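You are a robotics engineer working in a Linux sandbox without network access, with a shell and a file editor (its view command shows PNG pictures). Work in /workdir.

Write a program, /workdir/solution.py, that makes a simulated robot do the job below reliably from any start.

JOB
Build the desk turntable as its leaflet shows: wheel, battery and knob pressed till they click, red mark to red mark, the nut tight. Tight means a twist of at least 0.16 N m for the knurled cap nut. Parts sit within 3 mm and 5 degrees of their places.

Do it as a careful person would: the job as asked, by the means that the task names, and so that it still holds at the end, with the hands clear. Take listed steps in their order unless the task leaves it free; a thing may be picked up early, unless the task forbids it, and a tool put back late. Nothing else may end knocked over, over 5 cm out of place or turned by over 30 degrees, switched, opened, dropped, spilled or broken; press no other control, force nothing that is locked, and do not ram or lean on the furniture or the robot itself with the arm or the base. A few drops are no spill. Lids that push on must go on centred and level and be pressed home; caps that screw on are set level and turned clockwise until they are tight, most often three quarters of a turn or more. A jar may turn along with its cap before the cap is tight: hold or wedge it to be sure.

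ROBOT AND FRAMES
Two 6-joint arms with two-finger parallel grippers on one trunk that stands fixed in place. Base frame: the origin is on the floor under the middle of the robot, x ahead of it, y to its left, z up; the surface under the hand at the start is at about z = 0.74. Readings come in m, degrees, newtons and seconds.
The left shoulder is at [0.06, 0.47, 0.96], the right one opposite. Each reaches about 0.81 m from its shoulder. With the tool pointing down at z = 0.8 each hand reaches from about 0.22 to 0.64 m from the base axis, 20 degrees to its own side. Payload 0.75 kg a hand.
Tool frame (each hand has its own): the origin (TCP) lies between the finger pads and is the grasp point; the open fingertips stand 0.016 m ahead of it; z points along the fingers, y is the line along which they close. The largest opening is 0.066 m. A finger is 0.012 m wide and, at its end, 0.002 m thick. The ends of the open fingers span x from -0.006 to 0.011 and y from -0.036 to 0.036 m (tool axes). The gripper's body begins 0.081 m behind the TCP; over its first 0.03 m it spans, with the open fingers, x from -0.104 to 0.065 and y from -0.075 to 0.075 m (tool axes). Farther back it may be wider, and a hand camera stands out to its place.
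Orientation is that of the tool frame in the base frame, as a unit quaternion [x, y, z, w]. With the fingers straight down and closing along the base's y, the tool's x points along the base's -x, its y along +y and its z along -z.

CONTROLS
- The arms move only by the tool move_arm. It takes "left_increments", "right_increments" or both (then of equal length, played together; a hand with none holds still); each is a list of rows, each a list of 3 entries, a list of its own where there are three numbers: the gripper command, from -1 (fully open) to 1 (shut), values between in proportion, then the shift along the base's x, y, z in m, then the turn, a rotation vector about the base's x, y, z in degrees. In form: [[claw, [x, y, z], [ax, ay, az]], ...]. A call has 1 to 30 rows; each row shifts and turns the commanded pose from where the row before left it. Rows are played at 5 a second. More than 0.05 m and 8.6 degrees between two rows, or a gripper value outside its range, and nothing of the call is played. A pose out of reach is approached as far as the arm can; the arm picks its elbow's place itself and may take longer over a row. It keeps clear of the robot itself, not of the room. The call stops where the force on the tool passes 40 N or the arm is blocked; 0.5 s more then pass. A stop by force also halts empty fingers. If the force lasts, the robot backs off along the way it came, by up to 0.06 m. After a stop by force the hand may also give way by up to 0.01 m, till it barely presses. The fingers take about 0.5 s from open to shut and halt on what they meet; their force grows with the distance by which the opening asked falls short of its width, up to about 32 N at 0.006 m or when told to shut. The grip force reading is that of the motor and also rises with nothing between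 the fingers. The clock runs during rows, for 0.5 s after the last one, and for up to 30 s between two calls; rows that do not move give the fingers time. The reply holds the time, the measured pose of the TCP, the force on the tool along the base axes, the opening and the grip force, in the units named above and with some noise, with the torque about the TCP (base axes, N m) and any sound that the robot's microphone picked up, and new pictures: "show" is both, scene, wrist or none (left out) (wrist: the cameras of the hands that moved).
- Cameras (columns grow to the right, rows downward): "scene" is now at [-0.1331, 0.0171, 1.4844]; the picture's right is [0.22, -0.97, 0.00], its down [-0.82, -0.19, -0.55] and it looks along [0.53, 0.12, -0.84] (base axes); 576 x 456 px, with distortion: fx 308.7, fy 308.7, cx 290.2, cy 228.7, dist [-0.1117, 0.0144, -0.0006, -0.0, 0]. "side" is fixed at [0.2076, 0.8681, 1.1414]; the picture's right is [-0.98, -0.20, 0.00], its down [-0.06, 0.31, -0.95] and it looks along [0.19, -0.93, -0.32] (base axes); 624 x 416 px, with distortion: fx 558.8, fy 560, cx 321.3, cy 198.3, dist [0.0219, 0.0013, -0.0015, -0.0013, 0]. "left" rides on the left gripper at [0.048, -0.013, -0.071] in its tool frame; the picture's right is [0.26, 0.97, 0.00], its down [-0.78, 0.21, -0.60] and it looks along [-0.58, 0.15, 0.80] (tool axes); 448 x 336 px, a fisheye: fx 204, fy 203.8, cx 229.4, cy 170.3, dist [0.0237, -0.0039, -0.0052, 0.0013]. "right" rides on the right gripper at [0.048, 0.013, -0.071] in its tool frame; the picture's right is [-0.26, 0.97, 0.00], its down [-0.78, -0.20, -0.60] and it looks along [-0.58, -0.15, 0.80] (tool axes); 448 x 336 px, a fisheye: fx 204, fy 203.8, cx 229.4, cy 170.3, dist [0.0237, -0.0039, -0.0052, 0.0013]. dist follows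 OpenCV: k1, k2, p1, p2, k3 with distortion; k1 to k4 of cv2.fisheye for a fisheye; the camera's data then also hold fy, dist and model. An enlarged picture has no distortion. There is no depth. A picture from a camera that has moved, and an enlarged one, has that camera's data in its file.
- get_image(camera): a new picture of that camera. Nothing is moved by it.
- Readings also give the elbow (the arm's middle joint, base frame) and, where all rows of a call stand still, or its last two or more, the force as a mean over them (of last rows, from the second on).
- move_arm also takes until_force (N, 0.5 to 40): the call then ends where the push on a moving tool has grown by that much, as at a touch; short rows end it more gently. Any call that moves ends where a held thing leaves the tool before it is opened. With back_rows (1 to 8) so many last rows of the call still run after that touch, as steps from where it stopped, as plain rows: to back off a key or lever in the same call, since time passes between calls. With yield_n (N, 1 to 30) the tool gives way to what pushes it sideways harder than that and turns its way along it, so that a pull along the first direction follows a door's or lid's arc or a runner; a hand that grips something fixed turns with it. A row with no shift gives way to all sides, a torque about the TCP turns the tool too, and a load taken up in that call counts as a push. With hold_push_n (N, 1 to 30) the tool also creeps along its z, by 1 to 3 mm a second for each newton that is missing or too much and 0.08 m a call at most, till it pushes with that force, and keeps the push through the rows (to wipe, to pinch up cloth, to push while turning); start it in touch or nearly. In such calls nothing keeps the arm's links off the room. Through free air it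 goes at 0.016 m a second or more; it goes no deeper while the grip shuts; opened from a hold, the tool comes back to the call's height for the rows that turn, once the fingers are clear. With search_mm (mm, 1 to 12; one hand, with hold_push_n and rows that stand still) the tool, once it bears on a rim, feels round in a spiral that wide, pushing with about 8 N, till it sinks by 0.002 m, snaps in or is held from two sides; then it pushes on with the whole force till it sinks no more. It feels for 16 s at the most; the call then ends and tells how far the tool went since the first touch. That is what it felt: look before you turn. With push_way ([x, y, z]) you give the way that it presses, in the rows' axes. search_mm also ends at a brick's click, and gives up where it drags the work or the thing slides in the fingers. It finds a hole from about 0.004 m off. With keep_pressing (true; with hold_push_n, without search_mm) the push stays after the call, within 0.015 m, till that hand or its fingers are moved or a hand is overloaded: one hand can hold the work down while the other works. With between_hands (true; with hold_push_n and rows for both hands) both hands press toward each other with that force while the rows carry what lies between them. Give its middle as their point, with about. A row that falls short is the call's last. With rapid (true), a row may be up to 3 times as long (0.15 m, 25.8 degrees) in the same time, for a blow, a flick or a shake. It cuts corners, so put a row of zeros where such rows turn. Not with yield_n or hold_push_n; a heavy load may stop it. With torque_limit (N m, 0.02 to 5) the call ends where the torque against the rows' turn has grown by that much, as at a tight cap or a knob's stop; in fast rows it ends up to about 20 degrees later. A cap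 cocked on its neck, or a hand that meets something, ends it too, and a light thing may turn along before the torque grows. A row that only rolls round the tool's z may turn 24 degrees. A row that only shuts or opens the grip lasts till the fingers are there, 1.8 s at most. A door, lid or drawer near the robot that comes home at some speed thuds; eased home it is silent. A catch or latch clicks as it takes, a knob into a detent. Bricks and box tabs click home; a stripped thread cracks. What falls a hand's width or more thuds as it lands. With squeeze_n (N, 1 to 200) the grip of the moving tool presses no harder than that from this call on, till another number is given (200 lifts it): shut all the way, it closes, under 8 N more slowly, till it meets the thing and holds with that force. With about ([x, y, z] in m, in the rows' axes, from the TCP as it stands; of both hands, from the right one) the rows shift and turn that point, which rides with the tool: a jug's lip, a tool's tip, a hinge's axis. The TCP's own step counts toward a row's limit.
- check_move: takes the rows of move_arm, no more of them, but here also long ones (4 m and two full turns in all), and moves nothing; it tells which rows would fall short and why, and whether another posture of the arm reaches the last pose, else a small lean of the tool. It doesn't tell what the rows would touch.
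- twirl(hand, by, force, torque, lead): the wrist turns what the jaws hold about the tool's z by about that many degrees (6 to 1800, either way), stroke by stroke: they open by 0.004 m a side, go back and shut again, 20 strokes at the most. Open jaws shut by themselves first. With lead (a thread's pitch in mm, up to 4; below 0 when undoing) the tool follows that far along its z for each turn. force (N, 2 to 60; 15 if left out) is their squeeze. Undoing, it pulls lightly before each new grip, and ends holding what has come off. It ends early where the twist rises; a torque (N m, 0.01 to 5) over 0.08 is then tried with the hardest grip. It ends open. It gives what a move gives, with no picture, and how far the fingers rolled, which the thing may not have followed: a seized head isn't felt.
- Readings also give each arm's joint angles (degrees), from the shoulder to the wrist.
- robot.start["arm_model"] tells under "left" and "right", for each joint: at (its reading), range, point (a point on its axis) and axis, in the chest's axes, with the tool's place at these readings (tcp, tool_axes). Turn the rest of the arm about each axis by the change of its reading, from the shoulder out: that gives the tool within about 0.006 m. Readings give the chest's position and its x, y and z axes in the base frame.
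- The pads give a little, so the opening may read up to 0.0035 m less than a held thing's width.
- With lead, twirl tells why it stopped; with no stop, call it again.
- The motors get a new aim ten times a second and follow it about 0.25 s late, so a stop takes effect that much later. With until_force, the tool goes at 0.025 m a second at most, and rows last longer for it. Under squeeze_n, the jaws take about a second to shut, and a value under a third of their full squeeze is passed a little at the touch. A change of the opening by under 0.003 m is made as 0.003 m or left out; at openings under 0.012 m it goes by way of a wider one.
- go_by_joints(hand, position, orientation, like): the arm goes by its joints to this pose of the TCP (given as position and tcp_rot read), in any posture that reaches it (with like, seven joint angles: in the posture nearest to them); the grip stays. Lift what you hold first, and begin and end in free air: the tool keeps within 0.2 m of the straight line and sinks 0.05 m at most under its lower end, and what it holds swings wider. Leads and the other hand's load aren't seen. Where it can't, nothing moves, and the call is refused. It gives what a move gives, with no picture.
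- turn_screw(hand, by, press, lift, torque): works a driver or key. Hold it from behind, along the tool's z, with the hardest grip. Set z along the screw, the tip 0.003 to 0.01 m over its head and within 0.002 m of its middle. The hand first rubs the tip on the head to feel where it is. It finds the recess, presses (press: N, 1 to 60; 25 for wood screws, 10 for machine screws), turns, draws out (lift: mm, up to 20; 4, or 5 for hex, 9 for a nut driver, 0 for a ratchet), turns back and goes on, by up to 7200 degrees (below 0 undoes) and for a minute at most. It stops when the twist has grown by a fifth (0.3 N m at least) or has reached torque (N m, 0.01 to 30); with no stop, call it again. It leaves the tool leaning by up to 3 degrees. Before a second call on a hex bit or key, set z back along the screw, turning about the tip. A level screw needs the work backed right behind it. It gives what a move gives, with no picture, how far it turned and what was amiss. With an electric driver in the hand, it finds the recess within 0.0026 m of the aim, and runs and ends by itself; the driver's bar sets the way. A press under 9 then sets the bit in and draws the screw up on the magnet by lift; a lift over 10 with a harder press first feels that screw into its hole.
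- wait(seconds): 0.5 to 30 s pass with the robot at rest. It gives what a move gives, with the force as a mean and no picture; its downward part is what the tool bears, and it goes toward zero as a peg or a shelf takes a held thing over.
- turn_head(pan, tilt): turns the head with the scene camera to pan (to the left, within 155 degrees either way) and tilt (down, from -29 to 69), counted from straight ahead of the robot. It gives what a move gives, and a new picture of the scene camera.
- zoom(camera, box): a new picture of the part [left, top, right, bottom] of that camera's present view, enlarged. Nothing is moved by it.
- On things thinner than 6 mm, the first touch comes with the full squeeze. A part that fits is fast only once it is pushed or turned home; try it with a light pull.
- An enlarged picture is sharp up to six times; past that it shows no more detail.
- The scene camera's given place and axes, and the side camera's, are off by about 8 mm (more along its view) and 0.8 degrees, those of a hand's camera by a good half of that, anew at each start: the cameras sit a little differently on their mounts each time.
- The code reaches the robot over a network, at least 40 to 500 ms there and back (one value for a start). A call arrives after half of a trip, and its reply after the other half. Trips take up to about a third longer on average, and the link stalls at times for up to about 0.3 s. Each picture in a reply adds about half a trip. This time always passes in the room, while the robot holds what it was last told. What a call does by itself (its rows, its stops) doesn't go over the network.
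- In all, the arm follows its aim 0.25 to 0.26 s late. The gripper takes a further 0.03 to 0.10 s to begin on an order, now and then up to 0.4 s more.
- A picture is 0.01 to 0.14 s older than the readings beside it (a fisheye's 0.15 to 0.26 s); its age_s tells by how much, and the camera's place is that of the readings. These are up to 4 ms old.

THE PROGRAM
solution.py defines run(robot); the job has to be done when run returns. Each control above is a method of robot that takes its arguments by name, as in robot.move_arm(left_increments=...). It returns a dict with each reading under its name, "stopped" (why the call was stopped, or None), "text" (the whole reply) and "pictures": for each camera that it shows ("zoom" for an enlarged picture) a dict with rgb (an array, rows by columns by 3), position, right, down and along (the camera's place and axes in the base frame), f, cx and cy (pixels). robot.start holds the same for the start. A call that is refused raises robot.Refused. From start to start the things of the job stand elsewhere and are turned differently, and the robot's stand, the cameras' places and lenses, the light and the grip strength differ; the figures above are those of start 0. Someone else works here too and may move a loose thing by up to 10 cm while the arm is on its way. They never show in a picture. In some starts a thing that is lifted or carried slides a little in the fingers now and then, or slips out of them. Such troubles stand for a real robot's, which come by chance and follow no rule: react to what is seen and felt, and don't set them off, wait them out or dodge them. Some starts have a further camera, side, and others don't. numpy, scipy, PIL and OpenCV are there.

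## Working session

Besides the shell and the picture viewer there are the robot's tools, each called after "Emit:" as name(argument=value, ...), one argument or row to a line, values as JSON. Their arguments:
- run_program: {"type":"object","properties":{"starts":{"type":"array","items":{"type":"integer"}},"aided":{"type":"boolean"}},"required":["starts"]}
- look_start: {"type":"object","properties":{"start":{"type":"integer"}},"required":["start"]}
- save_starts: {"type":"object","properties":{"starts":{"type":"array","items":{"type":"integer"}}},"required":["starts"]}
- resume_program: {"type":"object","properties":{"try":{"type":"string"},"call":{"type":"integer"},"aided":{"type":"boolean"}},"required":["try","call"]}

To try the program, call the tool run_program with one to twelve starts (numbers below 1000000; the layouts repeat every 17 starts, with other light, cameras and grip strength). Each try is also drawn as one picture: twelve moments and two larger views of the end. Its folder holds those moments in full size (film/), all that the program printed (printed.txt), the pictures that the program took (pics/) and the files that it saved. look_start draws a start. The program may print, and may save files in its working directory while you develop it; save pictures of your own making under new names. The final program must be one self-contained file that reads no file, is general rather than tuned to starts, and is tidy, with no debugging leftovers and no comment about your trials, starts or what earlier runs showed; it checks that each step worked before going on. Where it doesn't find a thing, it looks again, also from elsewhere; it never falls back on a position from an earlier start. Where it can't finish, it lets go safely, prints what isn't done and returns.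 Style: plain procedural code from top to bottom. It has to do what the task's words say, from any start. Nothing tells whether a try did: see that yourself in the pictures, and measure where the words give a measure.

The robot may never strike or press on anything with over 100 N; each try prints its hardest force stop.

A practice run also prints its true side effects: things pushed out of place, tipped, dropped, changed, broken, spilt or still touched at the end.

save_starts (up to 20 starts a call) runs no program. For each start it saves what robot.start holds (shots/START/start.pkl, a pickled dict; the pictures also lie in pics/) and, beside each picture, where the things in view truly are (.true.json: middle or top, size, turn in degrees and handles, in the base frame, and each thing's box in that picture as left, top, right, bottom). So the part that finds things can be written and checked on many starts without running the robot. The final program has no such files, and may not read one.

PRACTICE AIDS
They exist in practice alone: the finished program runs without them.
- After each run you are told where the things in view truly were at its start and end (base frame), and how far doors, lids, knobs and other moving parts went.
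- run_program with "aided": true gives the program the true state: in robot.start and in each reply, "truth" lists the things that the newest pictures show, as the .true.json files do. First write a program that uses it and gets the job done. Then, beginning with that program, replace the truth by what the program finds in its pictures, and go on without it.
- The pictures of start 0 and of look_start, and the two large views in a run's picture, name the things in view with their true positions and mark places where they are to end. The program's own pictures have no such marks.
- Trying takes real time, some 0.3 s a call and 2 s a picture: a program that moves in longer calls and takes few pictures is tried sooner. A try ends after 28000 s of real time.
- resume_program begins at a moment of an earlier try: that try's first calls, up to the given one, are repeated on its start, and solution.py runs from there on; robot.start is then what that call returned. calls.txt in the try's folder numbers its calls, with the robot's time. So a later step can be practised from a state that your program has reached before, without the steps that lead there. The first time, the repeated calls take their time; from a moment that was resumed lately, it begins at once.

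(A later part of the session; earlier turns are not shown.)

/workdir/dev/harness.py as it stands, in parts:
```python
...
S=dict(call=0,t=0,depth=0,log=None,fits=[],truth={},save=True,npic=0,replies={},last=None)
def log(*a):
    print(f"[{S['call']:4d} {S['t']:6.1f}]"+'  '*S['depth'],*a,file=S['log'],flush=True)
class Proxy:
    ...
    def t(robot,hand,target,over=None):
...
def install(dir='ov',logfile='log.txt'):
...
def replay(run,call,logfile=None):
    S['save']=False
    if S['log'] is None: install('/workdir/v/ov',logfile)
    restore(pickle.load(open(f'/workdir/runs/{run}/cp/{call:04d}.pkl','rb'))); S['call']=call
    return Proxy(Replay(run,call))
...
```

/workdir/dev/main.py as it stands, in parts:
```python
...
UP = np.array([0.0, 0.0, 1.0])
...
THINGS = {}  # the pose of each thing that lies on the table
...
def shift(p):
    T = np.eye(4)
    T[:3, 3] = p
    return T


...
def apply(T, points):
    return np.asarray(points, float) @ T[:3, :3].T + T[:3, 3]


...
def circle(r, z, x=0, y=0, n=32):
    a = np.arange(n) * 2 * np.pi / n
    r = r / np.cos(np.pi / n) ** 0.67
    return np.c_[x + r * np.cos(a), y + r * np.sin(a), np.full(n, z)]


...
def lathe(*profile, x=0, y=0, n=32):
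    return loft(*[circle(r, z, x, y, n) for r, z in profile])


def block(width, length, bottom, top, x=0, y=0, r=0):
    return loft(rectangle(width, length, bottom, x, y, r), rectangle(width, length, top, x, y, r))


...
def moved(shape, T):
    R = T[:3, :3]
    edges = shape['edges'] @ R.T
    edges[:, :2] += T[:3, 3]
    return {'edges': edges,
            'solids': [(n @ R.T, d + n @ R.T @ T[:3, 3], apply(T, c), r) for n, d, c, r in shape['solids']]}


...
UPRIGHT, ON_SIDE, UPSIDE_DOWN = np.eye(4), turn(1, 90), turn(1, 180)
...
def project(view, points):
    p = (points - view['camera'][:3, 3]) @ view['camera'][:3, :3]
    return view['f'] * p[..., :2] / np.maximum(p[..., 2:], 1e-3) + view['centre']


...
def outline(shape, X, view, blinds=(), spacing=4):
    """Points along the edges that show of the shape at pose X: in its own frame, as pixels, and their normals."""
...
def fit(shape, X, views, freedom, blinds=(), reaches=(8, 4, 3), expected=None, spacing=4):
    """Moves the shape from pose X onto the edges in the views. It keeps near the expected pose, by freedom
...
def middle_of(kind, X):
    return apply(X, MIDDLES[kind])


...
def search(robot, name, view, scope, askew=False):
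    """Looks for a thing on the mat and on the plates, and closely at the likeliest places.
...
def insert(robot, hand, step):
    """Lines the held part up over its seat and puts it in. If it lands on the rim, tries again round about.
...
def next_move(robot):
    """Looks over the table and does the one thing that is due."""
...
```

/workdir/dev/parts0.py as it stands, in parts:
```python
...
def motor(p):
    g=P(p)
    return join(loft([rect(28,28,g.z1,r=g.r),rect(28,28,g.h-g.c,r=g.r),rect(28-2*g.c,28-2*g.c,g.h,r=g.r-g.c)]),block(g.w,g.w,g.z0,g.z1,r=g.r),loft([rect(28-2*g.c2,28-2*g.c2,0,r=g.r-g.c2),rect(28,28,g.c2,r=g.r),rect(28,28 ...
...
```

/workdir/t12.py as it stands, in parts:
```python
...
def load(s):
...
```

```bash
cd /workdir && cat src/8_*.py
```

```text
# ---------------------------------------------------------------- picking and carrying

HOVER = 45.0


def nearest_alike(kind, goal, X):
    """The pose as good as the goal that a part reaches from pose X by the least turn."""
    if kind not in ROUND:
        return max(goal @ SYMMETRIES[kind], key=lambda Y: np.trace(Y[:3, :3].T @ X[:3, :3]))
    axis = goal[:3, 2] * (-1 if kind == 'roller' and goal[:3, 2] @ X[:3, 2] < 0 else 1)
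    return pose(Rotation.align_vectors([axis], [X[:3, 2]])[0].as_matrix() @ X[:3, :3], goal[:3, 3])


def refine(name, view, radius):
    """A lying thing's pose in a hand's view, sought within radius of where it was, and how well it fits."""
    shape, X, blinds = shape_of(kind_of(name)), THINGS[name], obstacles(but=name)
    start = slide(shape, X, view, radius, blinds, 3)[1]
    return best_of(fit(shape, Y, [view], (6, 6, 1, 1, 1, 10), blinds, (12, 6, 4, 3)) for Y in (X, start))


def inspect(robot, hand, name):
    """Brings the places of a thing and its neighbours up to date by the hand's camera.
    Returns how much lower than the table the arm sees them, or None if the thing is not there."""
    kind = kind_of(name)
    middle = middle_of(kind, THINGS[name])
    view = look(robot, hand, middle, SIZES[kind] + 45)
    seen = [name]
    for other in [other for other in THINGS if other != name]:
        if norm(middle_of(kind_of(other), THINGS[other]) - middle) < SIZES[kind_of(other)] + 45:
            X, quality = refine(other, view, 6)
            if quality > 0.6 and len(outline(SHAPES[kind_of(other)], X, view)[0]) > 80:
                THINGS[other] = X
                seen.append(other)
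    X, quality = refine(name, view, 12)
    if quality < 0.68 and kind not in ('base', 'guard'):
        X, quality = best_of([(X, quality), recognise(kind, view, middle, 20, obstacles(but=name))])
    if quality < 0.68 and may_lean(name):
        leaning, match = recognise(kind, view, middle, 25, obstacles(but=name), askew=True)
        X, quality = best_of([(X, quality), (leaning, (match - 0.05) * plausible(kind, leaning, but=name))])
    if quality < 0.5:
        WORLD['in vain'].setdefault(kind, []).append(THINGS.pop(name)[:3, 3])
        return None
    THINGS[name] = read_label(X, view, THINGS[name]) if kind == 'battery' else X
    sink = np.clip(TABLE - min(corners(kind_of(each), THINGS[each])[:, 2].min() for each in seen), 0, 8)
    THINGS.update({each: raised(THINGS[each], sink) for each in seen})
    return sink


def examine(robot, name):
    """Inspects a thing from above with the nearer hand, clear of the fingers. Tells whether it is there."""
    middle = middle_of(kind_of(name), THINGS[name])
    hand = min(SIDE, key=lambda hand: norm(middle - shoulder(hand)))
    T = pointing(heading(middle - shoulder(hand)), 0.7 * lean(hand, middle))
    travel(robot, hand, shift(middle - apply(T, [30, 0, 90 + SIZES[kind_of(name)]])) @ T)
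    return inspect(robot, hand, name) is not None


def gripping(hand):
    return ARMS[hand]['opening'] > max(ARMS[hand]['width'] - 6, 1)


def held_pose(hand):
    return tool_pose(hand) @ ARMS[hand]['held']


def let_go(robot, hand, rise=HOVER):
    """Opens the jaws where the hand stands and lifts it clear."""
    ARMS[hand]['part'] = None
    set_jaws(robot, hand, ARMS[hand]['width'] + PLAY, 4)
    glide(robot, hand, raised(tool_pose(hand), rise))


def approach(robot, name, seat, shunned):
    """Brings a hand over a thing, ready for its next move. Returns that move, or None."""
    for _ in range(3):
        move = plan(name, seat, shunned)
        if move is None:
            return None
        hand = move['hand']
        park(robot, OTHER[hand])
        ARMS[hand].update(claw=claw_for(move['width'] + PLAY), width=move['width'])
        if not travel(robot, hand, raised(move['pick'], HOVER)) or (sink := inspect(robot, hand, name)) is None:
            return None
        target = nearest_alike(kind_of(name), THINGS[name], move['pick'] @ inv(move['grip'])) @ move['grip']
        change = offset(target, move['pick'])
        cost = strain(hand, kind_of(name), target[None], slack=3) + crowding(target[None], move['width'], reliefs(but=name))
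        if norm(change[:3]) < 20 and norm(change[3:]) < 15 and np.isfinite(cost):
            return {**move, 'pick': raised(target, -sink), 'pose': raised(THINGS[name], -sink)}
    return None


def pick(robot, name, seat, shunned=None):
    """Takes hold of a thing for its next move. Returns that move, or None if it did not work."""
    move = approach(robot, name, seat, shunned)
    if move is None:
        return None
    hand, arm = move['hand'], ARMS[move['hand']]
    if (settle(robot, hand, raised(move['pick'], 22), within=1.5, tries=3) and glide(robot, hand, move['pick'], pace=8)
            and settle(robot, hand, move['pick'], within=2, tries=1)):
        set_jaws(robot, hand, 0, 5)
        if gripping(hand) and arm['opening'] < move['width'] + 2.5:
            WORLD['picked'][name] = WORLD['colours'], middle_of(kind_of(name), THINGS.pop(name))
            arm.update(part=name, held=inv(tool_pose(hand)) @ move['pose'], origin=move['pick'])
            arm['held'][1, 3] -= apply(arm['held'] @ move['grip'], PINCH)[1]
            return move
    arm['setbacks'].append(move['pick'])
    let_go(robot, hand)
    return None


def find_held(robot, hand, least=0.35):
    """Brings the pose of the part between the fingers up to date. Tells whether it is there."""
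    arm, kind = ARMS[hand], kind_of(ARMS[hand]['part'])
    if not gripping(hand):
        return False
    view = look(robot, hand, middle_of(kind, held_pose(hand)), SIZES[kind] + 8)
    trials = []
    for swing in (0, 15, -15, 30, -30):
        X = view['tool'] @ shift(PINCH) @ turn(1, swing) @ shift(-PINCH) @ arm['held']
        for start, reach in ((X, 12), (slide(SHAPES[kind], X, view, 8, shrink=5, level=False)[1], 24)):
            trials.append(fit(SHAPES[kind], start, [view], (3, 3, 3, 5, 5, 5), (), (reach, 12, 6, 4, 3), X, spacing=6))
        X, quality = best_of(trials)
        if quality > 0.55:
            break
    if quality > least:
        arm['held'] = inv(view['tool']) @ X
    return quality > least


def carry(robot, hand, target):
    """Travels with a part, no higher than it must, so that it does not fall far if it slips out."""
    arm, over = ARMS[hand], arc(hand, target)
    rim = corners(kind_of(arm['part']), np.eye(4))
    points = np.r_[hand_points(arm['opening']), apply(arm['held'], np.r_[rim, rim / 2])]
    heights = np.maximum(widened(reliefs(but=None)[0], 25), TABLE + 20) + 25
    spare = np.array([max(np.min(p[:, 2] - heights[cell_of(p)]), 0) for p in (apply(T, points) for T in over)])
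    apart = np.abs(np.arange(len(over))[:, None] - np.arange(len(over)))
    drops = (spare + 15 * np.maximum(apart - 1, 0)).min(1)
    return travel(robot, hand, target, [raised(T, -drop) for T, drop in zip(over, drops)])


def tool_for(hand, goal):
    """The tool's pose that puts the held part at the goal."""
    return nearest_alike(kind_of(ARMS[hand]['part']), goal, held_pose(hand)) @ inv(ARMS[hand]['held'])


def set_down(robot, hand, place):
    """Stands the held part on the table."""
    name = ARMS[hand]['part']
    find_held(robot, hand)
    if gripping(hand):
        glide(robot, hand, tool_for(hand, place), pace=8)
        THINGS[name] = nearest_alike(kind_of(name), place, held_pose(hand))
    let_go(robot, hand)


def put_aside(robot, hand):
    """Frees a hand of the part that it still holds; that part is then to be found afresh."""
    arm, name = ARMS[hand], ARMS[hand]['part']
    heights = reliefs(but=name)
    trials = [(arm['origin'] @ arm['held'], -1000, arm['origin'])]
    for X in waypoints(name, held_pose(hand), heights, np.zeros(heights[0].shape, bool)):
        tools = X @ SYMMETRIES[kind_of(name)] @ inv(arm['held'])
        costs = strain(hand, kind_of(name), tools) + crowding(tools, arm['width'], heights)
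        trials.append((X, -costs.min(), tools[costs.argmin()]))
    place, _, tool = best_of(trials)
    if not gripping(hand) or carry(robot, hand, raised(tool, 25)):
        set_down(robot, hand, place)
        THINGS.pop(name, None)


# ---------------------------------------------------------------- fitting

# How high over its seat a part first meets it.
ENTRY = {'roller': 14.5, 'motor': 6.5, 'bearing': 66.7, 'wheel': 9, 'platter': 39.7, 'nut': 9.5, 'guard': 14, 'knob': 12,
         'battery': 6}
CLICKING = ('wheel', 'knob', 'battery')
SWING = 160.0   # how far the wrist rolls either way in a stroke
TIGHT = 0.19    # N m: the twist asked of the nut, with a margin for the noise of its reading


def find_base(robot, hand, seat, blinds, far_end=False):
    """Brings the base's pose up to date by the hand's camera, which looks toward a seat, and at the far end too if told.
    Returns the view of the seat, or None if the base is not there."""
    X, spots = THINGS['base'], [seat[:3, 3] * [0.7, 0.7, 0]] + [[70, 0, 0]] * far_end
    views = [look(robot, hand, apply(X, spot + 20 * UP), 110) for spot in spots]
    level = on_table(*X[:2, 3], heading(X[:, 0]))
    X, quality = fit(shape_of('base'), X, views, (4, 4, 3, 0.3, 0.3, 2), blinds, (8, 4, 3, 3), level)
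    if quality < 0.6:
        X, quality = best_of([(X, quality), sight_base(views[-1], THINGS['base'], 30, blinds)])
    if quality < 0.45:
        return None
    THINGS['base'] = X
    return views[0]


def aim(robot, hand, step):
    """The tool's pose that seats the held part, by fresh looks at the part and the base; None if that can't be done."""
    kind, seat = STEPS[step]
    if not find_held(robot, hand):
        return None
    if find_base(robot, hand, seat, moved(SHAPES[kind], held_pose(hand))['solids'], kind == 'platter') is None:
        return None
    target = tool_for(hand, THINGS['base'] @ seat)
    return target if np.isfinite(strain(hand, kind, target[None], slack=8)) else None


def bear_down(robot, hand, target, pushes):
    """Holds the hand at the target while it pushes with these forces in turn."""
    q = joints_for(hand, target)
    way = np.sign(joints_for(hand, raised(target, -5)) - q)
    play(robot, hand, [command_for(hand, q, way, push) for push in pushes], still=0)


def press(robot, hand, target, force):
    """Pushes down with a force that grows evenly, rocking a little, and eases off again."""
    forces = np.r_[np.arange(2, force, 3), [force] * 4]
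    bear_down(robot, hand, target, [apply(turn(2, 90 * k), [1, 0, -f]) for k, f in enumerate(forces)])
    follow(robot, hand, [ARMS[hand]['joints']] * 3)


def press_home(robot, hand, target, kind, clicks):
    """Presses a part that clicks harder and harder until it has, and any other lightly."""
    for force in (12, 18, 25, 32) if kind in CLICKING else (4,):
        if kind not in CLICKING or WORLD['clicks'] == clicks:
            press(robot, hand, target, force)


def wind_back(robot, hand):
    """Rolls the wrist back to the start of a stroke."""
    roll(robot, hand, SIDE[hand] * ARMS[hand]['joints'][5] - SWING, 23)


def wiggle_in(robot, hand, rim):
    """Sets the part on a rim and circles there under a light push. Tells whether it has sunk in."""
    glide(robot, hand, rim, pace=2)
    circling = [apply(turn(2, 60 * k), [f / 2, 0, -f]) for k, f in enumerate(np.linspace(2, 4.5, 20))]
    bear_down(robot, hand, rim, circling + [-4.5 * UP] * 3)
    return height_over(hand, rim) < 0


def lower_in(robot, hand, kind, target, wiggling):
    """Lowers the part into its seat. Tells whether it got past the rim, and the spindle's shoulder."""
    for rim in (ENTRY[kind], ENTRY[kind] - 10.5)[:2 if kind in ('bearing', 'platter') else 1]:
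        if wiggling and not wiggle_in(robot, hand, raised(target, rim - 1)):
            return False
        glide(robot, hand, raised(target, rim - 6.5), pace=3)
        if height_over(hand, target) > rim - 3:
            return False
    return glide(robot, hand, target, pace=5)


def start_thread(robot, hand, target):
    """Sets the nut on the spindle and gives it one stroke. Tells whether the thread has drawn it down."""
    glide(robot, hand, raised(target, ENTRY['nut'] - 3), pace=2, push=-UP)
    before = height_over(hand, target)
    roll(robot, hand, SWING + SIDE[hand] * ARMS[hand]['joints'][5], 12)
    return height_over(hand, target) < min(before - 0.6, ENTRY['nut'] - 0.5)


def leaning(target, seat, corner, share, inset, height):
    """The tool's pose that tips the battery onto one of its corners, that far from the pocket's corner."""
    R, (x, y) = seat[:3, :3], corner
    step = np.r_[R @ [-inset * x, -inset * y, height], R @ [-4.5 * y * share, 10 * x * share, 0]]
    return twisted(target, step, apply(seat, [11 * x, 25 * y, 0]))


def hook_in(robot, hand, target, seat, attempt):
    """The battery's pocket has no lead-in: dips one corner in, pushes it into the pocket's corner,
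    rights the battery there and presses. Tells whether it went down."""
    clicks, choices = WORLD['clicks'], [(1, 1), (-1, 1), (1, -1), (-1, -1)]
    tools = np.array([leaning(target, seat, corner, 1, 0, 2) for corner in choices])
    costs = strain(hand, 'battery', tools, slack=8) + crowding(tools, ARMS[hand]['width'] - PLAY, reliefs(but=None))
    corner = choices[np.argsort(costs)[attempt % max(np.isfinite(costs).sum(), 1)]]
    settle(robot, hand, leaning(target, seat, corner, 1, 3, 10), within=1.2, tries=4)
    glide(robot, hand, leaning(target, seat, corner, 1, 3, -1), pace=3)
    path = [joints_for(hand, leaning(target, seat, corner, share, 0, -1)) for share in np.linspace(1, 0, 8)]
    way = np.sign(joints_for(hand, leaning(target, seat, corner, 1, 0, -6)) - path[0]) * [0, 1, 1, 0, 0, 0]
    pushes = [seat[:3, :3] @ [corner[0] * force, corner[1] * force, -2] for force in (0.5, 1, 1.5, 1.8)]
    play(robot, hand, [command_for(hand, path[0], way, push) for push in pushes])
    follow(robot, hand, path, pushes[-1])
    press(robot, hand, target, 15)
    return WORLD['clicks'] > clicks or height_over(hand, target) < 2.5


def insert(robot, hand, step):
    """Lines the held part up over its seat and puts it in. If it lands on the rim, tries again round about.
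    Returns the tool's pose at the seat, or None if that fails."""
    kind, seat = STEPS[step]
    for attempt in range(14):
        if kind == 'nut':
            wind_back(robot, hand)
        target = aim(robot, hand, step)
        if target is None:
            return None
        over = shift(apply(turn(2, 137.5 * attempt), [0.7 * np.sqrt(max(attempt - 1, 0)), 0, 0])) @ target
        if not settle(robot, hand, raised(over, ENTRY[kind] + 3), within=2 if kind == 'battery' else 0.6, tries=6):
            return None
        if kind == 'battery':
            entered = hook_in(robot, hand, target, THINGS['base'] @ seat, attempt)
        elif kind == 'nut':
            entered = start_thread(robot, hand, over)
        else:
            entered = lower_in(robot, hand, kind, over, wiggling=attempt > 0)
        if entered:
            return target
        glide(robot, hand, raised(over, ENTRY[kind] + 8))
    return None


def check_seat(robot, hand, step):
    """Looks at a part on the base. Returns its pose, or None if it is not seen, and whether it sits in its place."""
    kind, seat = STEPS[step]
    view = find_base(robot, hand, seat, moved(SHAPES[kind], THINGS['base'] @ seat)['solids'])
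    if view is None:
        return None, False
    place, blinds = THINGS['base'] @ seat, moved(shape_of('base'), THINGS['base'])['solids']
    X, quality = best_of(fit(SHAPES[kind], raised(place, height), [view], (1, 1, 5, 4, 4, 4), blinds, (8, 4, 3, 3))
                         for height in (0, 3, 7, 12))
    if quality < 0.4:
        return None, False
    X = read_label(X, view, place) if kind == 'battery' else X
    error = offset(X, nearest_alike(kind, place, X), middle_of(kind, place))
    return X, norm(error[:2]) < 2.2 and -4 < error[2] < 2.3 and norm(error[3:]) < 5


def over_nut(hand, X):
    """The tool's pose for turning the nut at pose X: upright, the fingertips clear of the platter's hub."""
    tips = np.r_[X[:2, 3], max(X[2, 3] + 3, THINGS['base'][2, 3] + 75.5)]
    return nearest_alike('nut', shift(tips) @ UPSIDE_DOWN, tool_pose(hand)) @ shift([-1.5, 0, -17])


def find_nut(robot, hand, X):
    """Looks between the open fingers for the nut at pose X. Tells whether it stands on the spindle."""
    ARMS[hand]['held'] = inv(tool_pose(hand)) @ X
    if not find_held(robot, hand, least=0.5):
        return False
    X = held_pose(hand)
    return 66 < X[2, 3] - THINGS['base'][2, 3] < 86 and angle_between(X[:3, 2], UP) < 10


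def grip_nut(robot, hand, seat):
    """Lets go of the nut, rolls back, and takes hold of it again in its middle. Tells whether it is on the spindle."""
    arm, X = ARMS[hand], held_pose(hand)
    set_jaws(robot, hand, arm['width'] + PLAY, 3)
    wind_back(robot, hand)
    if not find_nut(robot, hand, X):
        glide(robot, hand, raised(tool_pose(hand), 30))
        find_base(robot, hand, seat, ())
        X = THINGS['base'] @ seat
        settle(robot, hand, raised(over_nut(hand, X), 22), within=1.5)
        if not any(find_nut(robot, hand, raised(X, height)) for height in (0, 7)):
            return False
    X = held_pose(hand)
    settle(robot, hand, over_nut(hand, X), within=1, tries=5)
    arm['held'] = inv(tool_pose(hand)) @ X
    arm['held'][1, 3] = 0
    set_jaws(robot, hand, 0, 4)
    return gripping(hand) and arm['opening'] < arm['width'] + 2.5


def twist_nut(robot, hand):
    """Turns the nut on in short steps, bearing down so that the base stays.
    Returns the twist that it takes; that is the peak, since the pads slip from rib to rib."""
    follow(robot, hand, [ARMS[hand]['joints']], push=-4 * UP)
    twists = []
    while len(twists) < 4 and sum(twists[-2:]) < 0.54:
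        twists.append(abs(roll(robot, hand, 6, 4)[hand + '_wrist_torque'][2]))
    follow(robot, hand, [ARMS[hand]['joints']] * 2)
    return np.mean(sorted(twists)[-2:])


def tighten(robot, hand, seat):
    """Screws the nut down, stroke by stroke. Tells whether it is tight; None if it has come off the spindle.
    The twist read at the end of a free stroke is the wrist's own friction."""
    arm, frictions, snug = ARMS[hand], [0.04], False
    for _ in range(15):
        if not any(grip_nut(robot, hand, seat) for _ in range(3)):
            return None
        follow(robot, hand, [arm['joints']], still=0)
        if snug:
            twist = twist_nut(robot, hand) - np.mean(frictions)
            if twist > TIGHT:
                return True
            snug = twist > 0.08
        else:
            stroke = roll(robot, hand, SWING + SIDE[hand] * arm['joints'][5], 12, torque_limit=0.12)
            twist = stroke[hand + '_wrist_torque'][2]
            snug = bool(stroke['stopped']) or abs(twist) > 0.13
            frictions += [] if snug else [twist]
    return False


def tap_home(robot, hand, kind, X, clicks):
    """Presses with the shut fingertips on a part that stands at pose X, not quite home."""
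    middle = middle_of(kind, X)
    top = np.r_[middle[:2], corners(kind, X)[:, 2].max()]
    T = pointing(heading(top - shoulder(hand)), lean(hand, top))
    target = shift(top - apply(T, [2.5, 0, 17])) @ T
    ARMS[hand]['claw'] = claw_for(12)
    travel(robot, hand, raised(target, 8))
    settle(robot, hand, raised(target, 4), within=1.5, tries=2)
    glide(robot, hand, target, pace=3)
    press_home(robot, hand, target, kind, clicks)
    let_go(robot, hand, rise=HOVER + 15)


def audit(robot, steps):
    """Looks at the parts of these steps from aslant, in doubt from both sides.
    One that is out of its place is to be fitted again."""
    doubtful = dict.fromkeys(steps)
    for hand in SIDE:
        if doubtful:
            park(robot, OTHER[hand])
            travel(robot, hand, viewpoint(hand, apply(THINGS['base'], 30 * UP), 0, 25, 260))
        for step in list(doubtful):
            name = WORLD['done'].pop(step)
            doubtful[step], seated = check_seat(robot, hand, step)
            WORLD['done'][step] = name
            if seated:
                del doubtful[step]
    for step, X in doubtful.items():
        name = WORLD['done'].pop(step)
        if X is not None:
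            THINGS[name] = X


def click_home(robot, hand, step, clicks):
    """Presses again on a part that has not clicked yet. Tells whether it has then."""
    for _ in range(2):
        if WORLD['clicks'] == clicks and (X := check_seat(robot, hand, step)[0]) is not None:
            tap_home(robot, hand, STEPS[step][0], X, clicks)
    return WORLD['clicks'] > clicks


def mount(robot, hand, step):
    """Fits the held part and checks it. A part that does not go in stays in the hand."""
    (kind, seat), name, clicks = STEPS[step], ARMS[hand]['part'], WORLD['clicks']
    target = insert(robot, hand, step)
    if target is None:
        return
    if kind == 'nut':
        tight = tighten(robot, hand, seat)
        let_go(robot, hand)
        if tight is not None:
            WORLD['done'][step] = name
            WORLD['doubts'][step] = None if tight else 'the nut is not tight'
        return
    press_home(robot, hand, target, kind, clicks)
    let_go(robot, hand, rise=max(HOVER, ENTRY[kind] + 10))
    if kind in CLICKING:
        fast = click_home(robot, hand, step, clicks)
        WORLD['doubts'][step] = None if fast else f'the {kind} has not clicked'
    else:
        fast = check_seat(robot, hand, step)[1]
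    WORLD['done'][step] = name
    if not fast:
        audit(robot, [step])


def advance(robot, name, step, stand=None, shunned=None):
    """Makes one move with a part: to its seat if that can be done, else to a better place on the table."""
    kind, seat = STEPS[step]
    move = pick(robot, name, (THINGS['base'] if stand is None else stand) @ seat, shunned)
    if move is None:
        return
    hand, arm, place = move['hand'], ARMS[move['hand']], move['place']
    if (glide(robot, hand, raised(tool_pose(hand), 15), pace=6, still=0)
            and carry(robot, hand, raised(move['put'], ENTRY[kind] + 14 if place is None else 25))):
        mount(robot, hand, step) if place is None else set_down(robot, hand, place)
    elif gripping(hand) and norm((tool_pose(hand) - move['pick'])[:2, 3]) < 40:
        arm['setbacks'].append(move['pick'])
        set_down(robot, hand, move['pose'])
    if arm['part'] and gripping(hand):
        arm['setbacks'].append(move['put'])
    elif arm['part']:
        let_go(robot, hand)


def clear(robot, names, stand, shunned):
    """Takes the first of these parts that can be moved out of the shunned cells. Tells whether there was one."""
    for name in names:
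        steps = [step for step, (kind, _) in enumerate(STEPS) if kind == kind_of(name)]
        if steps and plan(name, stand @ STEPS[steps[0]][1], shunned):
            advance(robot, name, steps[0], stand, shunned)
            return True
    return False


def pull_base(robot, stand):
    """Slides the base by its spindle to its new stand."""
    move = pick(robot, 'base', stand)
    if move is not None:
        hand = move['hand']
        here = tool_pose(hand)
        target = shift((stand - held_pose(hand))[:3, 3] * [1, 1, 0]) @ here
        glide(robot, hand, target, pace=8, push=3 * unit((target - here)[:3, 3]))
        follow(robot, hand, [ARMS[hand]['joints']] * 2)
        THINGS['base'] = on_table(*held_pose(hand)[:2, 3], heading(held_pose(hand)[:, 0]))
        let_go(robot, hand, rise=60)
```

```bash
cd /workdir && cat dev/harness.py | head -150; cat t34.py; cat dl
```

```text
"""Dev harness: logs, overlays, checkpoints, replay."""
import sys, os, time, pickle, copy, traceback, glob
sys.path.insert(0,'/workdir/dev')
import numpy as np, cv2
import main as M
np.set_printoptions(precision=1,suppress=True,linewidth=200)
S=dict(call=0,t=0,depth=0,log=None,fits=[],truth={},save=True,npic=0,replies={},last=None)
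def log(*a):
    print(f"[{S['call']:4d} {S['t']:6.1f}]"+'  '*S['depth'],*a,file=S['log'],flush=True)
class Proxy:
    def __init__(s,robot): s.robot=robot; s.start=robot.start; s.Refused=robot.Refused
    def __getattr__(s,name):
        def call(**k):
            S['call']+=1
            try: r=getattr(s.robot,name)(**k)
            except s.Refused as e: log('REFUSED',name,e); raise
            S['t']=r.get('time_s',S['t'])
            if 'left_position' in r: S['last']=r
            if S['save']:
                with open('replies.pkl','ab') as f:
                    pickle.dump((S['call'],name,k,{**r,'pictures':{c:{a:b for a,b in p.items() if a!='rgb' or name=='turn_head'} for c,p in r.get('pictures',{}).items()}}),f)
            extra=[l for l in r['text'].split('\n') if not l.startswith(('time_s','left_','right_','chest','head pan','left joints allow','right joints allow','truth')) and l.strip()]
            if r.get('heard'): log('heard',r['heard'])
            extra=[l for l in extra if not l.startswith(('stops so far','heard'))]
            if name!='zoom' and (r.get('stopped') or extra and name!='turn_head' and extra!=['ok']): log('<<',name,r.get('stopped'),' | '.join(extra)[:300])
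            seen={}
            for t in r.get('truth') or []: seen.setdefault(t['name'],[]).append(t)
            S['truth'].update(seen)
            return r
        return call
def short(a):
    if isinstance(a,np.ndarray):
        if a.shape==(4,4): return f"<{a[0,3]:.1f},{a[1,3]:.1f},{a[2,3]:.1f} t{M.angle_between(a[:3,2],M.UP*np.sign(a[2,2]+1e-9)):.1f} y{M.heading(a[:,0]):.0f}>"
        return str(a) if a.size<8 else '.'
    if isinstance(a,dict): return ('{'+' '.join(f'{k}={short(v)}' for k,v in a.items() if k!='grip')+'}') if 'grip' in a else '.'
    if isinstance(a,tuple): return '('+' '.join(map(short,a))+')'
    if isinstance(a,(float,np.floating)): return f'{a:.2f}'
    if isinstance(a,(str,int,bool,np.bool_,np.integer)) or a is None: return str(a)
    return ''
def overlay(tag):
    byview={}
    for shape,X,q,views,blinds in S['fits']:
        for v in views:
            e=byview.setdefault(id(v),(v,{}))[1]; k=len(shape['edges'])
            if k not in e or q>e[k][2]: e[k]=(shape,X,q,blinds)
    S['fits'].clear()
    for v,e in byview.values():
        im=np.clip(v['image'],0,255).astype('u1'); y=14
        for shape,X,q,blinds in e.values():
            for u in M.outline(v.get('shape',shape),X,v,blinds,5)[1]: cv2.circle(im,(int(u[0]*16),int(u[1]*16)),12,(255,0,255),-1,cv2.LINE_AA,4)
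        cv2.putText(im,f"{v.get('call',0)} {tag} "+' '.join(f'{x[2]:.2f}' for x in e.values()),(3,14),0,0.5,(255,0,0),1,cv2.LINE_AA)
        cv2.imwrite(f"{S['dir']}/{v.get('call',0):04d}_{tag}.jpg",im[...,::-1],[1,92])
    return [[round(x[2],2) for x in e.values()] for v,e in byview.values()]
def trace(name,pic=False,post=None,enter=False):
    if not hasattr(M,name): return
    f=getattr(M,name)
    def g(*a,**k):
        args=' '.join(filter(None,map(short,a)))
        if enter: log(name,args); S['depth']+=1
        if pic: S['fits'].clear()
        try: r=f(*a,**k)
        finally: S['depth']-=enter
        o=overlay(name) if pic else ''
        p=post(r,*a) if post else ''
        if p is not None: log('=',name,'' if enter else args,'->',short(r),o,p)
        return r
    setattr(M,name,g)
def miss(r,robot,hand,target,*a,**k):
    L=S['last']; return f"err{M.offset(M.tool_pose(hand),target)} F{np.array(L[hand+'_wrist_force'])}"
def told(n):
    if n not in S.get('dropped',()): return ''
    k=M.kind_of(n); X=M.THINGS.get(n)
    return ' MID'+('-' if X is None else str(M.middle_of(k,X).round()))+' TRUE'+str([([round(1000*c) for c in t['centre']],t['tilt']) for name,ts in S['truth'].items() if k in name and ('holder' not in name and 'guard' not in name or k=='guard') for t in ts])
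def dropper(counts,seed):
    rng=np.random.default_rng(seed); travel=M.travel; S['dropped']=set()
    def t(robot,hand,target,over=None):
        arm=M.ARMS[hand]
        if over is None or counts.get(M.kind_of(arm['part']),0)<rng.random(): return travel(robot,hand,target,over)
        counts[M.kind_of(arm['part'])]-=1
        path=M.line(hand,M.tool_pose(hand),over[0],30)+[M.joints_for(hand,T) for T in over[1:]]+M.line(hand,over[-1],target,25)
        k=rng.integers(1,len(path)+1); cs=[M.command_for(hand,q,0) for q in path[:k+3]]; rows=[]
        for i,c in enumerate(cs+cs[-1:]*2):
            st=M.offset(c,arm['command']); n=int(max(M.norm(st[:3])/48,M.norm(st[3:])/8.4))+1; arm['command']=c
            rows+=[[1 if i<k else M.claw_for(arm['width']+12),(st[:3]/n/1000).tolist(),(st[3:]/n).tolist()]]*n
        for f in range(0,len(rows),30):
            if M.note(robot.move_arm(**{hand+'_increments':rows[f:f+30]}))['stopped']: M.halted(hand); break
        arm['claw']=M.claw_for(arm['width']+12); M.glide(robot,hand,M.raised(M.tool_pose(hand),40)); M.set_jaws(robot,hand,0,5)
        log('DROP',arm['part'],k,len(path),short(M.forward(hand,path[k-1]))); S['dropped'].add(arm['part']); return False
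    M.travel=t
def state(): return copy.deepcopy((M.ARMS,M.THINGS,{k:v for k,v in M.WORLD.items()}))
def restore(st):
    for d,s in zip((M.ARMS,M.THINGS,M.WORLD),copy.deepcopy(st)): d.clear(); d.update(s)
def checkpoint():
    if S['save']: pickle.dump(state(),open(f"cp/{S['call']:04d}.pkl",'wb'))
def install(dir='ov',logfile='log.txt'):
    S['log']=open(logfile,'w') if logfile else sys.stdout; S['dir']=dir; os.makedirs(dir,exist_ok=True)
    if S['save']: os.makedirs('cp',exist_ok=True)
    fit=M.fit
    def fit2(shape,X,views,freedom,blinds=(),*a,**k):
        r=fit(shape,X,views,freedom,blinds,*a,**k); S['fits'].append((shape,r[0],r[1],views,blinds)); return r
    M.fit=fit2
    zoom=M.zoom
    def zoom2(*a,**k):
        v=zoom(*a,**k); v['call']=S['call']; return v
    M.zoom=zoom2
    ov=M.overview
    def ov2(*a,**k):
        S['view']=ov(*a,**k); return S['view']
    M.overview=ov2
    def surveyed(r,*a,**k):
        S['fits'].clear(); v=S['view']; im=np.clip(v['image'],0,255).astype('u1')
        for n,X in M.THINGS.items():
            for u in M.outline(M.shape_of(M.kind_of(n)),X,v,M.obstacles(n),3)[1]: cv2.circle(im,(int(u[0]*16),int(u[1]*16)),8,(255,0,255),-1,cv2.LINE_AA,4)
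        cv2.imwrite(f"{S['dir']}/{v['call']:04d}_survey.jpg",im[...,::-1],[1,92])
        return 'missing '+str([n for n in M.NAMES if n not in M.THINGS and n not in M.WORLD['done'].values()])
    trace('survey',post=surveyed); trace('search',post=lambda r,robot,n,*a:short(M.THINGS.get(n))+told(n))
    for n in ('calibrate','advance','pick','mount','insert','pull_base','set_down','tighten','put_aside','tap_home','audit','look_around','twist_nut','grip_nut','make_room','click_home','hook_in','start_thread','wiggle_in','retrieve','examine'): trace(n,enter=True)
    trace('find_fingers'); trace('choose_stand'); trace('plan'); trace('solve_zeros',post=lambda *a:str([M.ARMS[h]['zero'] for h in M.SIDE]))
    trace('inspect',True,lambda r,robot,h,n:short(M.THINGS.get(n))+told(n))
    trace('find_held',True,lambda r,robot,h,*a:f"{M.ARMS[h]['held'][:3,3]} z{M.ARMS[h]['held'][:3,2]*57.3} w{M.ARMS[h]['opening']:.1f}")
    trace('find_base',True,lambda *a:short(M.THINGS.get('base')))
    trace('check_seat',True,lambda r,robot,h,step,*a:'' if r[0] is None else str(M.offset(r[0],M.nearest_alike(M.STEPS[step][0],M.THINGS['base']@M.STEPS[step][1],r[0]),M.middle_of(M.STEPS[step][0],r[0]))))
    for n in ('glide','settle','travel','press'): trace(n,post=miss)
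    trace('lower_in')
    trace('roll',post=lambda r,robot,h,*a,**k:f"q{M.ARMS[h]['joints'][5]:.1f} T{r[h+'_wrist_torque'][2]} w{M.ARMS[h]['opening']:.1f} z{M.held_pose(h)[2,3]-M.THINGS['base'][2,3]:.1f}")
    trace('set_jaws',post=lambda r,robot,h,*a:f"w{M.ARMS[h]['opening']:.1f}")
    for n in ('next_move','mount','tighten'):
        def wrap(f,n=n):
            def g(*a,**k):
                log('---- CHECKPOINT',n,S['call']); checkpoint()
                try: return f(*a,**k)
                except Exception:
                    if n=='next_move': log('EXC',traceback.format_exc()); S['depth']=0
                    raise
            return g
        setattr(M,n,wrap(getattr(M,n)))
def go(robot,body=None,resume=None,drops=None):
    install(); p=Proxy(robot)
    if drops: dropper(drops,int(os.getcwd().split('start')[-1])); M.PATIENCE=20
    if resume:
        restore(pickle.load(open(f'/workdir/runs/{resume[0]}/cp/{resume[1]:04d}.pkl','rb'))); S['call']=resume[1]; S['last']=robot.start
        M.wake=lambda r:None; M.WORLD.setdefault('picked',{})
    t=time.time()
    try: (body or M.run)(p)
    except Exception as e:
        log(traceback.format_exc()); print('EXC',repr(e)[:200])
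    print('done',len(M.WORLD['done']),'cpu',round(time.process_time()),'calls',S['call'],'t',S['t'],'real',round(time.time()-t))
class Replay:
    class Refused(Exception): pass
    def __init__(s,run,call):
# offline: askew search on the recorded overview
import sys,time; sys.path.insert(0,'dev')
import harness as H, numpy as np, cv2
import main as M
from main import *
run,call,name=sys.argv[1],int(sys.argv[2]),sys.argv[3]; kind=kind_of(name)
rb=H.replay(run,call,'/dev/null'); H.S['dropped']={name}
class Stop(BaseException): pass
s0=M.search
def s(robot,n,view,scope,askew=False):
    if n!=name: return s0(robot,n,view,scope,askew)
    im=view['image'].clip(0,255).astype('u1')
    px=project(view,GROUND[whereabouts(n)>0]+20*UP)[::5]
    for u in px: cv2.circle(im,(int(u[0]),int(u[1])),0,(0,255,0),-1)
    for askew in (0,1):
      for point in np.unique(candidates(kind, view, scope, ()) + candidates(kind, view, scope, ('base', 'holder')), axis=0):
        t=time.time(); X,q=recognise(kind,view,point,0.6*SIZES[kind],(),askew)
        print(askew,point,middle_of(kind,X),round(angle_between(X[:3,2],UP)),round(q,2),round(colour_match(kind,X,view),2),plausible(kind,X),round(time.time()-t,1))
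        if askew:
            for u in outline(SHAPES[kind],X,view,(),3)[1]: cv2.circle(im,(int(u[0]),int(u[1])),0,(255,0,255),-1)
    print(H.told(n)); cv2.imwrite(f'v/s{run[-2:]}.png',im[...,::-1]); raise Stop
M.search=s
try: M.next_move(rb)
except Stop: pass
#!/bin/bash
# dl RUN from to : drop log
grep -E "DROP|TRUE|EXC|Error|retrieve [a-z]|make_room [a-z]|look_around|= plan .* -> None|= pick .*None|<< |= insert.*None|audit|heard thud" runs/$1/log.txt | grep -v "= look_around\|= audit\|= retrieve" | awk -v a=${2:-0} -v b=${3:-99999} '{n=substr($0,2,4)+0; if(n>=a&&n<=b) print}' | sed -E 's/^\[ *([0-9]+) +([0-9]+)\.[0-9]\] */\1 /; s/ +/ /g; s/ (left|right) / /; s/ = / /; s/-> None//; s/(plan [a-z]+( [0-9])?) <[^>]*>/\1/; s/\.[0-9]([, ])/\1/g; s/the commanded pose is now.*//' | awk '{k=$0; sub(/^[0-9]+ /,"",k); if(k!=p)print; p=k}' | cut -c1-${W:-150}
```

```bash
cd /workdir && W=170 ./dl 028_start72 0 900 | grep -i -n "motor\|DROP" | head -60
```

```text
1:93 DROP wheel 4 10 <427,127,807 t2 y151>
3:109 DROP motor 3 11 <372,-24,818 t6 y-97>
4:116 search motor . .  <362,-35,753 t89 y-16> MID[366. -55. 754.] TRUE[([368, -56, 754], 90)]
6:135 inspect motor -> 0.57 [[0.69]] <361,-34,754 t89 y-140> MID[365. -54. 754.] TRUE[([368, -56, 754], 90)]
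7:143 DROP motor 11 25 <419,-144,817 t41 y-148>
8:151 search motor . .  <308,-26,753 t88 y-150> MID[292. -38. 754.] TRUE[([295, -40, 754], 90)]
9:153 inspect motor -> 1.59 [[0.69]] <308,-27,754 t86 y-136> MID[292. -39. 755.] TRUE[([295, -40, 754], 90)]
10:162 DROP motor 12 20 <414,-234,820 t3 y149>
11:170 search motor . .  <395,-296,754 t88 y-171> MID[ 413. -305. 754.] TRUE[([410, -302, 754], 90)]
15:195 DROP roller 1 6 19 <418,205,818 t2 y-163>
25:293 inspect motor -> 0.00 [[0.73]] <425,-311,755 t89 y-12> MID[ 408. -302. 755.] TRUE[([410, -302, 754], 90)]
26:293 plan motor None  
28:298 search motor . .  <395,-296,754 t88 y-164> MID[ 413. -305. 754.] TRUE[([410, -302, 754], 90)]
29:300 inspect motor -> 0.00 [[0.74]] <425,-311,755 t89 y-11> MID[ 408. -302. 755.] TRUE[([410, -302, 754], 90)]
30:300 plan motor None  
32:304 plan motor  
33:304 make_room motor <40,0,7 t0 y0>
34:306 inspect motor -> 5.58 [[0.6]] <400,-297,755 t88 y126> MID[ 419. -305. 755.] TRUE[([410, -302, 754], 90)]
35:309 inspect motor -> 0.00 [[0.76]] <426,-310,755 t89 y-67> MID[ 408. -302. 755.] TRUE[([410, -302, 754], 90)]
36:309 plan motor None  
38:313 plan motor  
39:313 make_room motor <40,0,7 t0 y0>
40:315 inspect motor -> 3.41 [[0.61]] <399,-297,755 t88 y139> MID[ 418. -305. 754.] TRUE[([410, -302, 754], 90)]
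41:318 inspect motor -> 0.00 [[0.77]] <426,-310,755 t89 y-55> MID[ 408. -302. 755.] TRUE[([410, -302, 754], 90)]
42:318 plan motor None  
44:322 plan motor  
45:322 make_room motor <40,0,7 t0 y0>
46:324 inspect motor -> 5.86 [[0.6]] <401,-297,755 t87 y142> MID[ 420. -305. 754.] TRUE[([410, -302, 754], 90)]
47:327 inspect motor -> 0.00 [[0.76]] <426,-310,755 t89 y-64> MID[ 408. -302. 755.] TRUE[([410, -302, 754], 90)]
48:327 plan motor None  
50:331 plan motor  
51:331 make_room motor <40,0,7 t0 y0>
52:333 inspect motor -> 3.53 [[0.6]] <399,-297,754 t88 y137> MID[ 418. -305. 754.] TRUE[([410, -302, 754], 90)]
53:336 inspect motor -> 0.55 [[0.69]] <395,-296,754 t89 y-127> MID[ 414. -304. 754.] TRUE[([410, -302, 754], 90)]
56:482 search motor . .  <470,-287,754 t88 y168> MID[ 489. -296. 754.] TRUE[([485, -293, 754], 90)]
57:484 inspect motor -> 2.99 [[0.92, 0.72]] <500,-300,754 t89 y-47> MID[ 482. -293. 754.] TRUE[([485, -293, 754], 90)]
58:486 inspect motor -> 1.45 [[0.73, 0.72]] <501,-299,756 t89 y-78> MID[ 483. -292. 756.] TRUE[([485, -293, 754], 90)]
59:503 inspect motor -> 0.00 [[0, 0.74]] <493,-85,740 t0 y89> MID[494. -85. 760.] TRUE[([496, -86, 760], 0)]
62:517 search motor . .  <477,-99,740 t1 y-1> MID[478. -99. 760.] TRUE[([482, -99, 760], 0)]
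63:519 inspect motor -> 1.36 [[0.81, 0.88, 0.73]] <478,-98,741 t1 y-3> MID[479. -99. 761.] TRUE[([482, -99, 760], 0)]
66:552 DROP bearing 9 9 <338,53,864 t2 y128>
70:569 DROP bearing 5 5 <336,52,867 t2 y112>
78:638 DROP platter 2 15 <584,-272,815 t14 y-167>
82:655 DROP platter 8 15 <493,-84,833 t14 y-160>
```

```bash
cd /workdir && sed -n 150,200p dev/harness.py; ./mo 4 0.7 runs/028_start72/ov/{0135,0153,0293,0306,0309,0336,0484,0486}_inspect.jpg; python3 - <<'E'
import pickle
f=open('/workdir/runs/028_start72/replies.pkl','rb')
while True:
    try: c,n,k,r=pickle.load(f)
    except EOFError: break
    if c in (135,293):
        print(c,n,[t for t in r.get('truth',[]) if 'motor' in t['name']])
E
```

```text
    def __init__(s,run,call):
        s.run=f'/workdir/runs/{run}'; s.R={}; s.n=call; s.start=None
        with open(s.run+'/replies.pkl','rb') as f:
            try:
                while True: c,name,k,r=pickle.load(f); s.R[c]=(name,k,r)
            except EOFError: pass
        fs=sorted(glob.glob(s.run+'/pics/*_zoom.png'),key=lambda f:int(f.split('/')[-1].split('_')[0])); cs=[c for c in s.R if s.R[c][0]=='zoom']
        s.files=dict(zip(cs,fs[len(fs)-len(cs):]))
    def __getattr__(s,name):
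        def call(**k):
            s.n+=1; n,kk,r=s.R[s.n]
            if n!=name: raise StopIteration(f'diverged at {s.n}: {name} vs {n}')
            r=copy.deepcopy(r)
            if name=='zoom': r['pictures']['zoom']['rgb']=cv2.imread(s.files[s.n])[...,::-1]
            return r
        return call
def replay(run,call,logfile=None):
    S['save']=False
    if S['log'] is None: install('/workdir/v/ov',logfile)
    restore(pickle.load(open(f'/workdir/runs/{run}/cp/{call:04d}.pkl','rb'))); S['call']=call
    return Proxy(Replay(run,call))
def truth(robot,cam,*names):
    r=robot.zoom(camera=cam,box=[60,30,390,300])
    return [(t['name'][-5:],[round(1000*c) for c in t['centre']],t['yaw'],t['tilt'],*[{a:b} for a,b in t.items() if a not in('name','centre','yaw','tilt','size','foot_top_z','box')]) for t in r.get('truth',[]) if any(n in t['name'] for n in names)]
135 zoom [{'name': 'stepper motor', 'centre': [0.368, -0.056, 0.754], 'size': [0.028, 0.028, 0.04], 'yaw': -82.0, 'tilt': 90, 'foot_top_z': [0.74, 0.768]}]
293 zoom [{'name': 'stepper motor', 'centre': [0.41, -0.302, 0.754], 'size': [0.028, 0.028, 0.04], 'yaw': 69.0, 'tilt': 90, 'foot_top_z': [0.74, 0.768]}]
```

View /workdir/v/a.png

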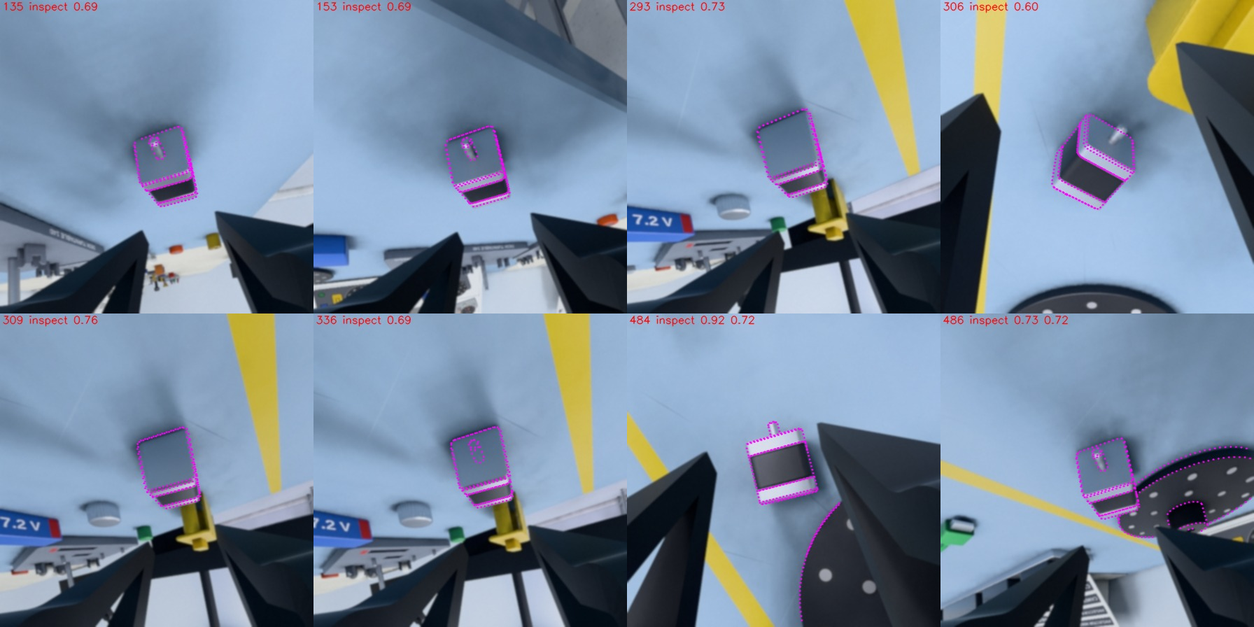

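```bash
cd /workdir && cat > t35.py <<'E'
# collect (X,view) of lying motors from old runs
import sys,glob,pickle,importlib; sys.path.insert(0,'dev')
sys.modules['main']=importlib.import_module(sys.argv[1])
import harness as H, numpy as np
M=H.M; out=[]
H.S['save']=False; H.install('/workdir/v/ov','/dev/null')
last={}
z=M.zoom
def zz(*a,**k):
    last['v']=z(*a,**k); return last['v']
M.zoom=zz
def hook(fn,pos):
    f=getattr(M,fn)
    def g(*a,**k):
        r=f(*a,**k)
        if a[pos]=='motor' and 'motor' in M.THINGS and M.THINGS['motor'][2,2]<0.8:
            v={k:x for k,x in last['v'].items() if isinstance(k,str)}
            out.append((run,H.S['call'],fn,M.THINGS['motor'],v,H.S['truth'].get('stepper motor')))
        return r
    setattr(M,fn,g)
hook('inspect',2); hook('search',1)
import re
for run in sys.argv[2:]:
    L=open(f'runs/{run}/log.txt').read().split('\n'); cps=set(); cp=0
    for l in L:
        if 'CHECKPOINT next_move' in l: cp=int(l.split()[-1])
        m=re.search(r'= (inspect \w+|search) motor.*<[^>]* t(\d+)',l)
        if m and int(m[2])>30: cps.add(cp)
    for cp in sorted(cps):
        rb=H.replay(run,cp,'/dev/null')
        try: M.next_move(rb)
        except BaseException as e: pass
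    print(run,len(cps),len(out))
pickle.dump(out,open('v/motors.pkl','wb'))
E
time python3 t35.py main028 028_start72 028_start76 028_start78 028_start79
```

```text
028_start72 11 19
028_start76 18 38
028_start78 18 58
028_start79 3 62
real	1m37.668s
user	1m36.809s
sys	0m1.348s
```

```bash
cd /workdir && cat > t36.py <<'E'
import sys,pickle; sys.path.insert(0,'dev')
import numpy as np, cv2
from main import *
SHAFT = lathe((2.45, 30), (2.45, 39.4), (1.85, 40), n=16)
def votes(X,view):
    t=[]
    for Y in (X, X @ shift(30*UP) @ UPSIDE_DOWN):
        body = moved(block(28,28,0,29.4), Y)['solids']
        Z, q = fit(SHAFT, Y, [view], (1,1,1,1,1,1), body, (4,3), spacing=2)
        n=len(outline(SHAFT, Z, view, body, 2)[0])
        t.append((Y,q,n))
    return t
ims=[]
D=pickle.load(open('v/motors.pkl','rb'))
for i,(run,call,fn,X,v,tr) in enumerate(D):
    t=votes(X,v); Y=max(t,key=lambda a:(a[1]-0.4)*a[2])[0]
    c=project(v,middle_of('motor',X)); s=35*v['f']/norm(middle_of('motor',X)-v['camera'][:3,3])
    k=70/s; A=np.array([[k,0,70-k*c[0]],[0,k,70-k*c[1]]])
    im=cv2.warpAffine(v['image'].clip(0,255).astype('u1'),A,(140,140),flags=cv2.INTER_CUBIC)
    u=A@np.r_[project(v,apply(Y,[0,0,40])),1]; cv2.circle(im,(int(u[0]),int(u[1])),9,(255,0,255),1)
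    cv2.putText(im,f'{i} {t[0][1]:.2f}/{t[0][2]} {t[1][1]:.2f}/{t[1][2]}',(1,10),0,0.33,(255,0,0),1)
    ims.append(im)
while len(ims)%11: ims.append(ims[0]*0)
cv2.imwrite('v/a.png',np.vstack([np.hstack(ims[i:i+11]) for i in range(0,len(ims),11)])[...,::-1])
E
python3 t36.py
```

```text
(no output)
```

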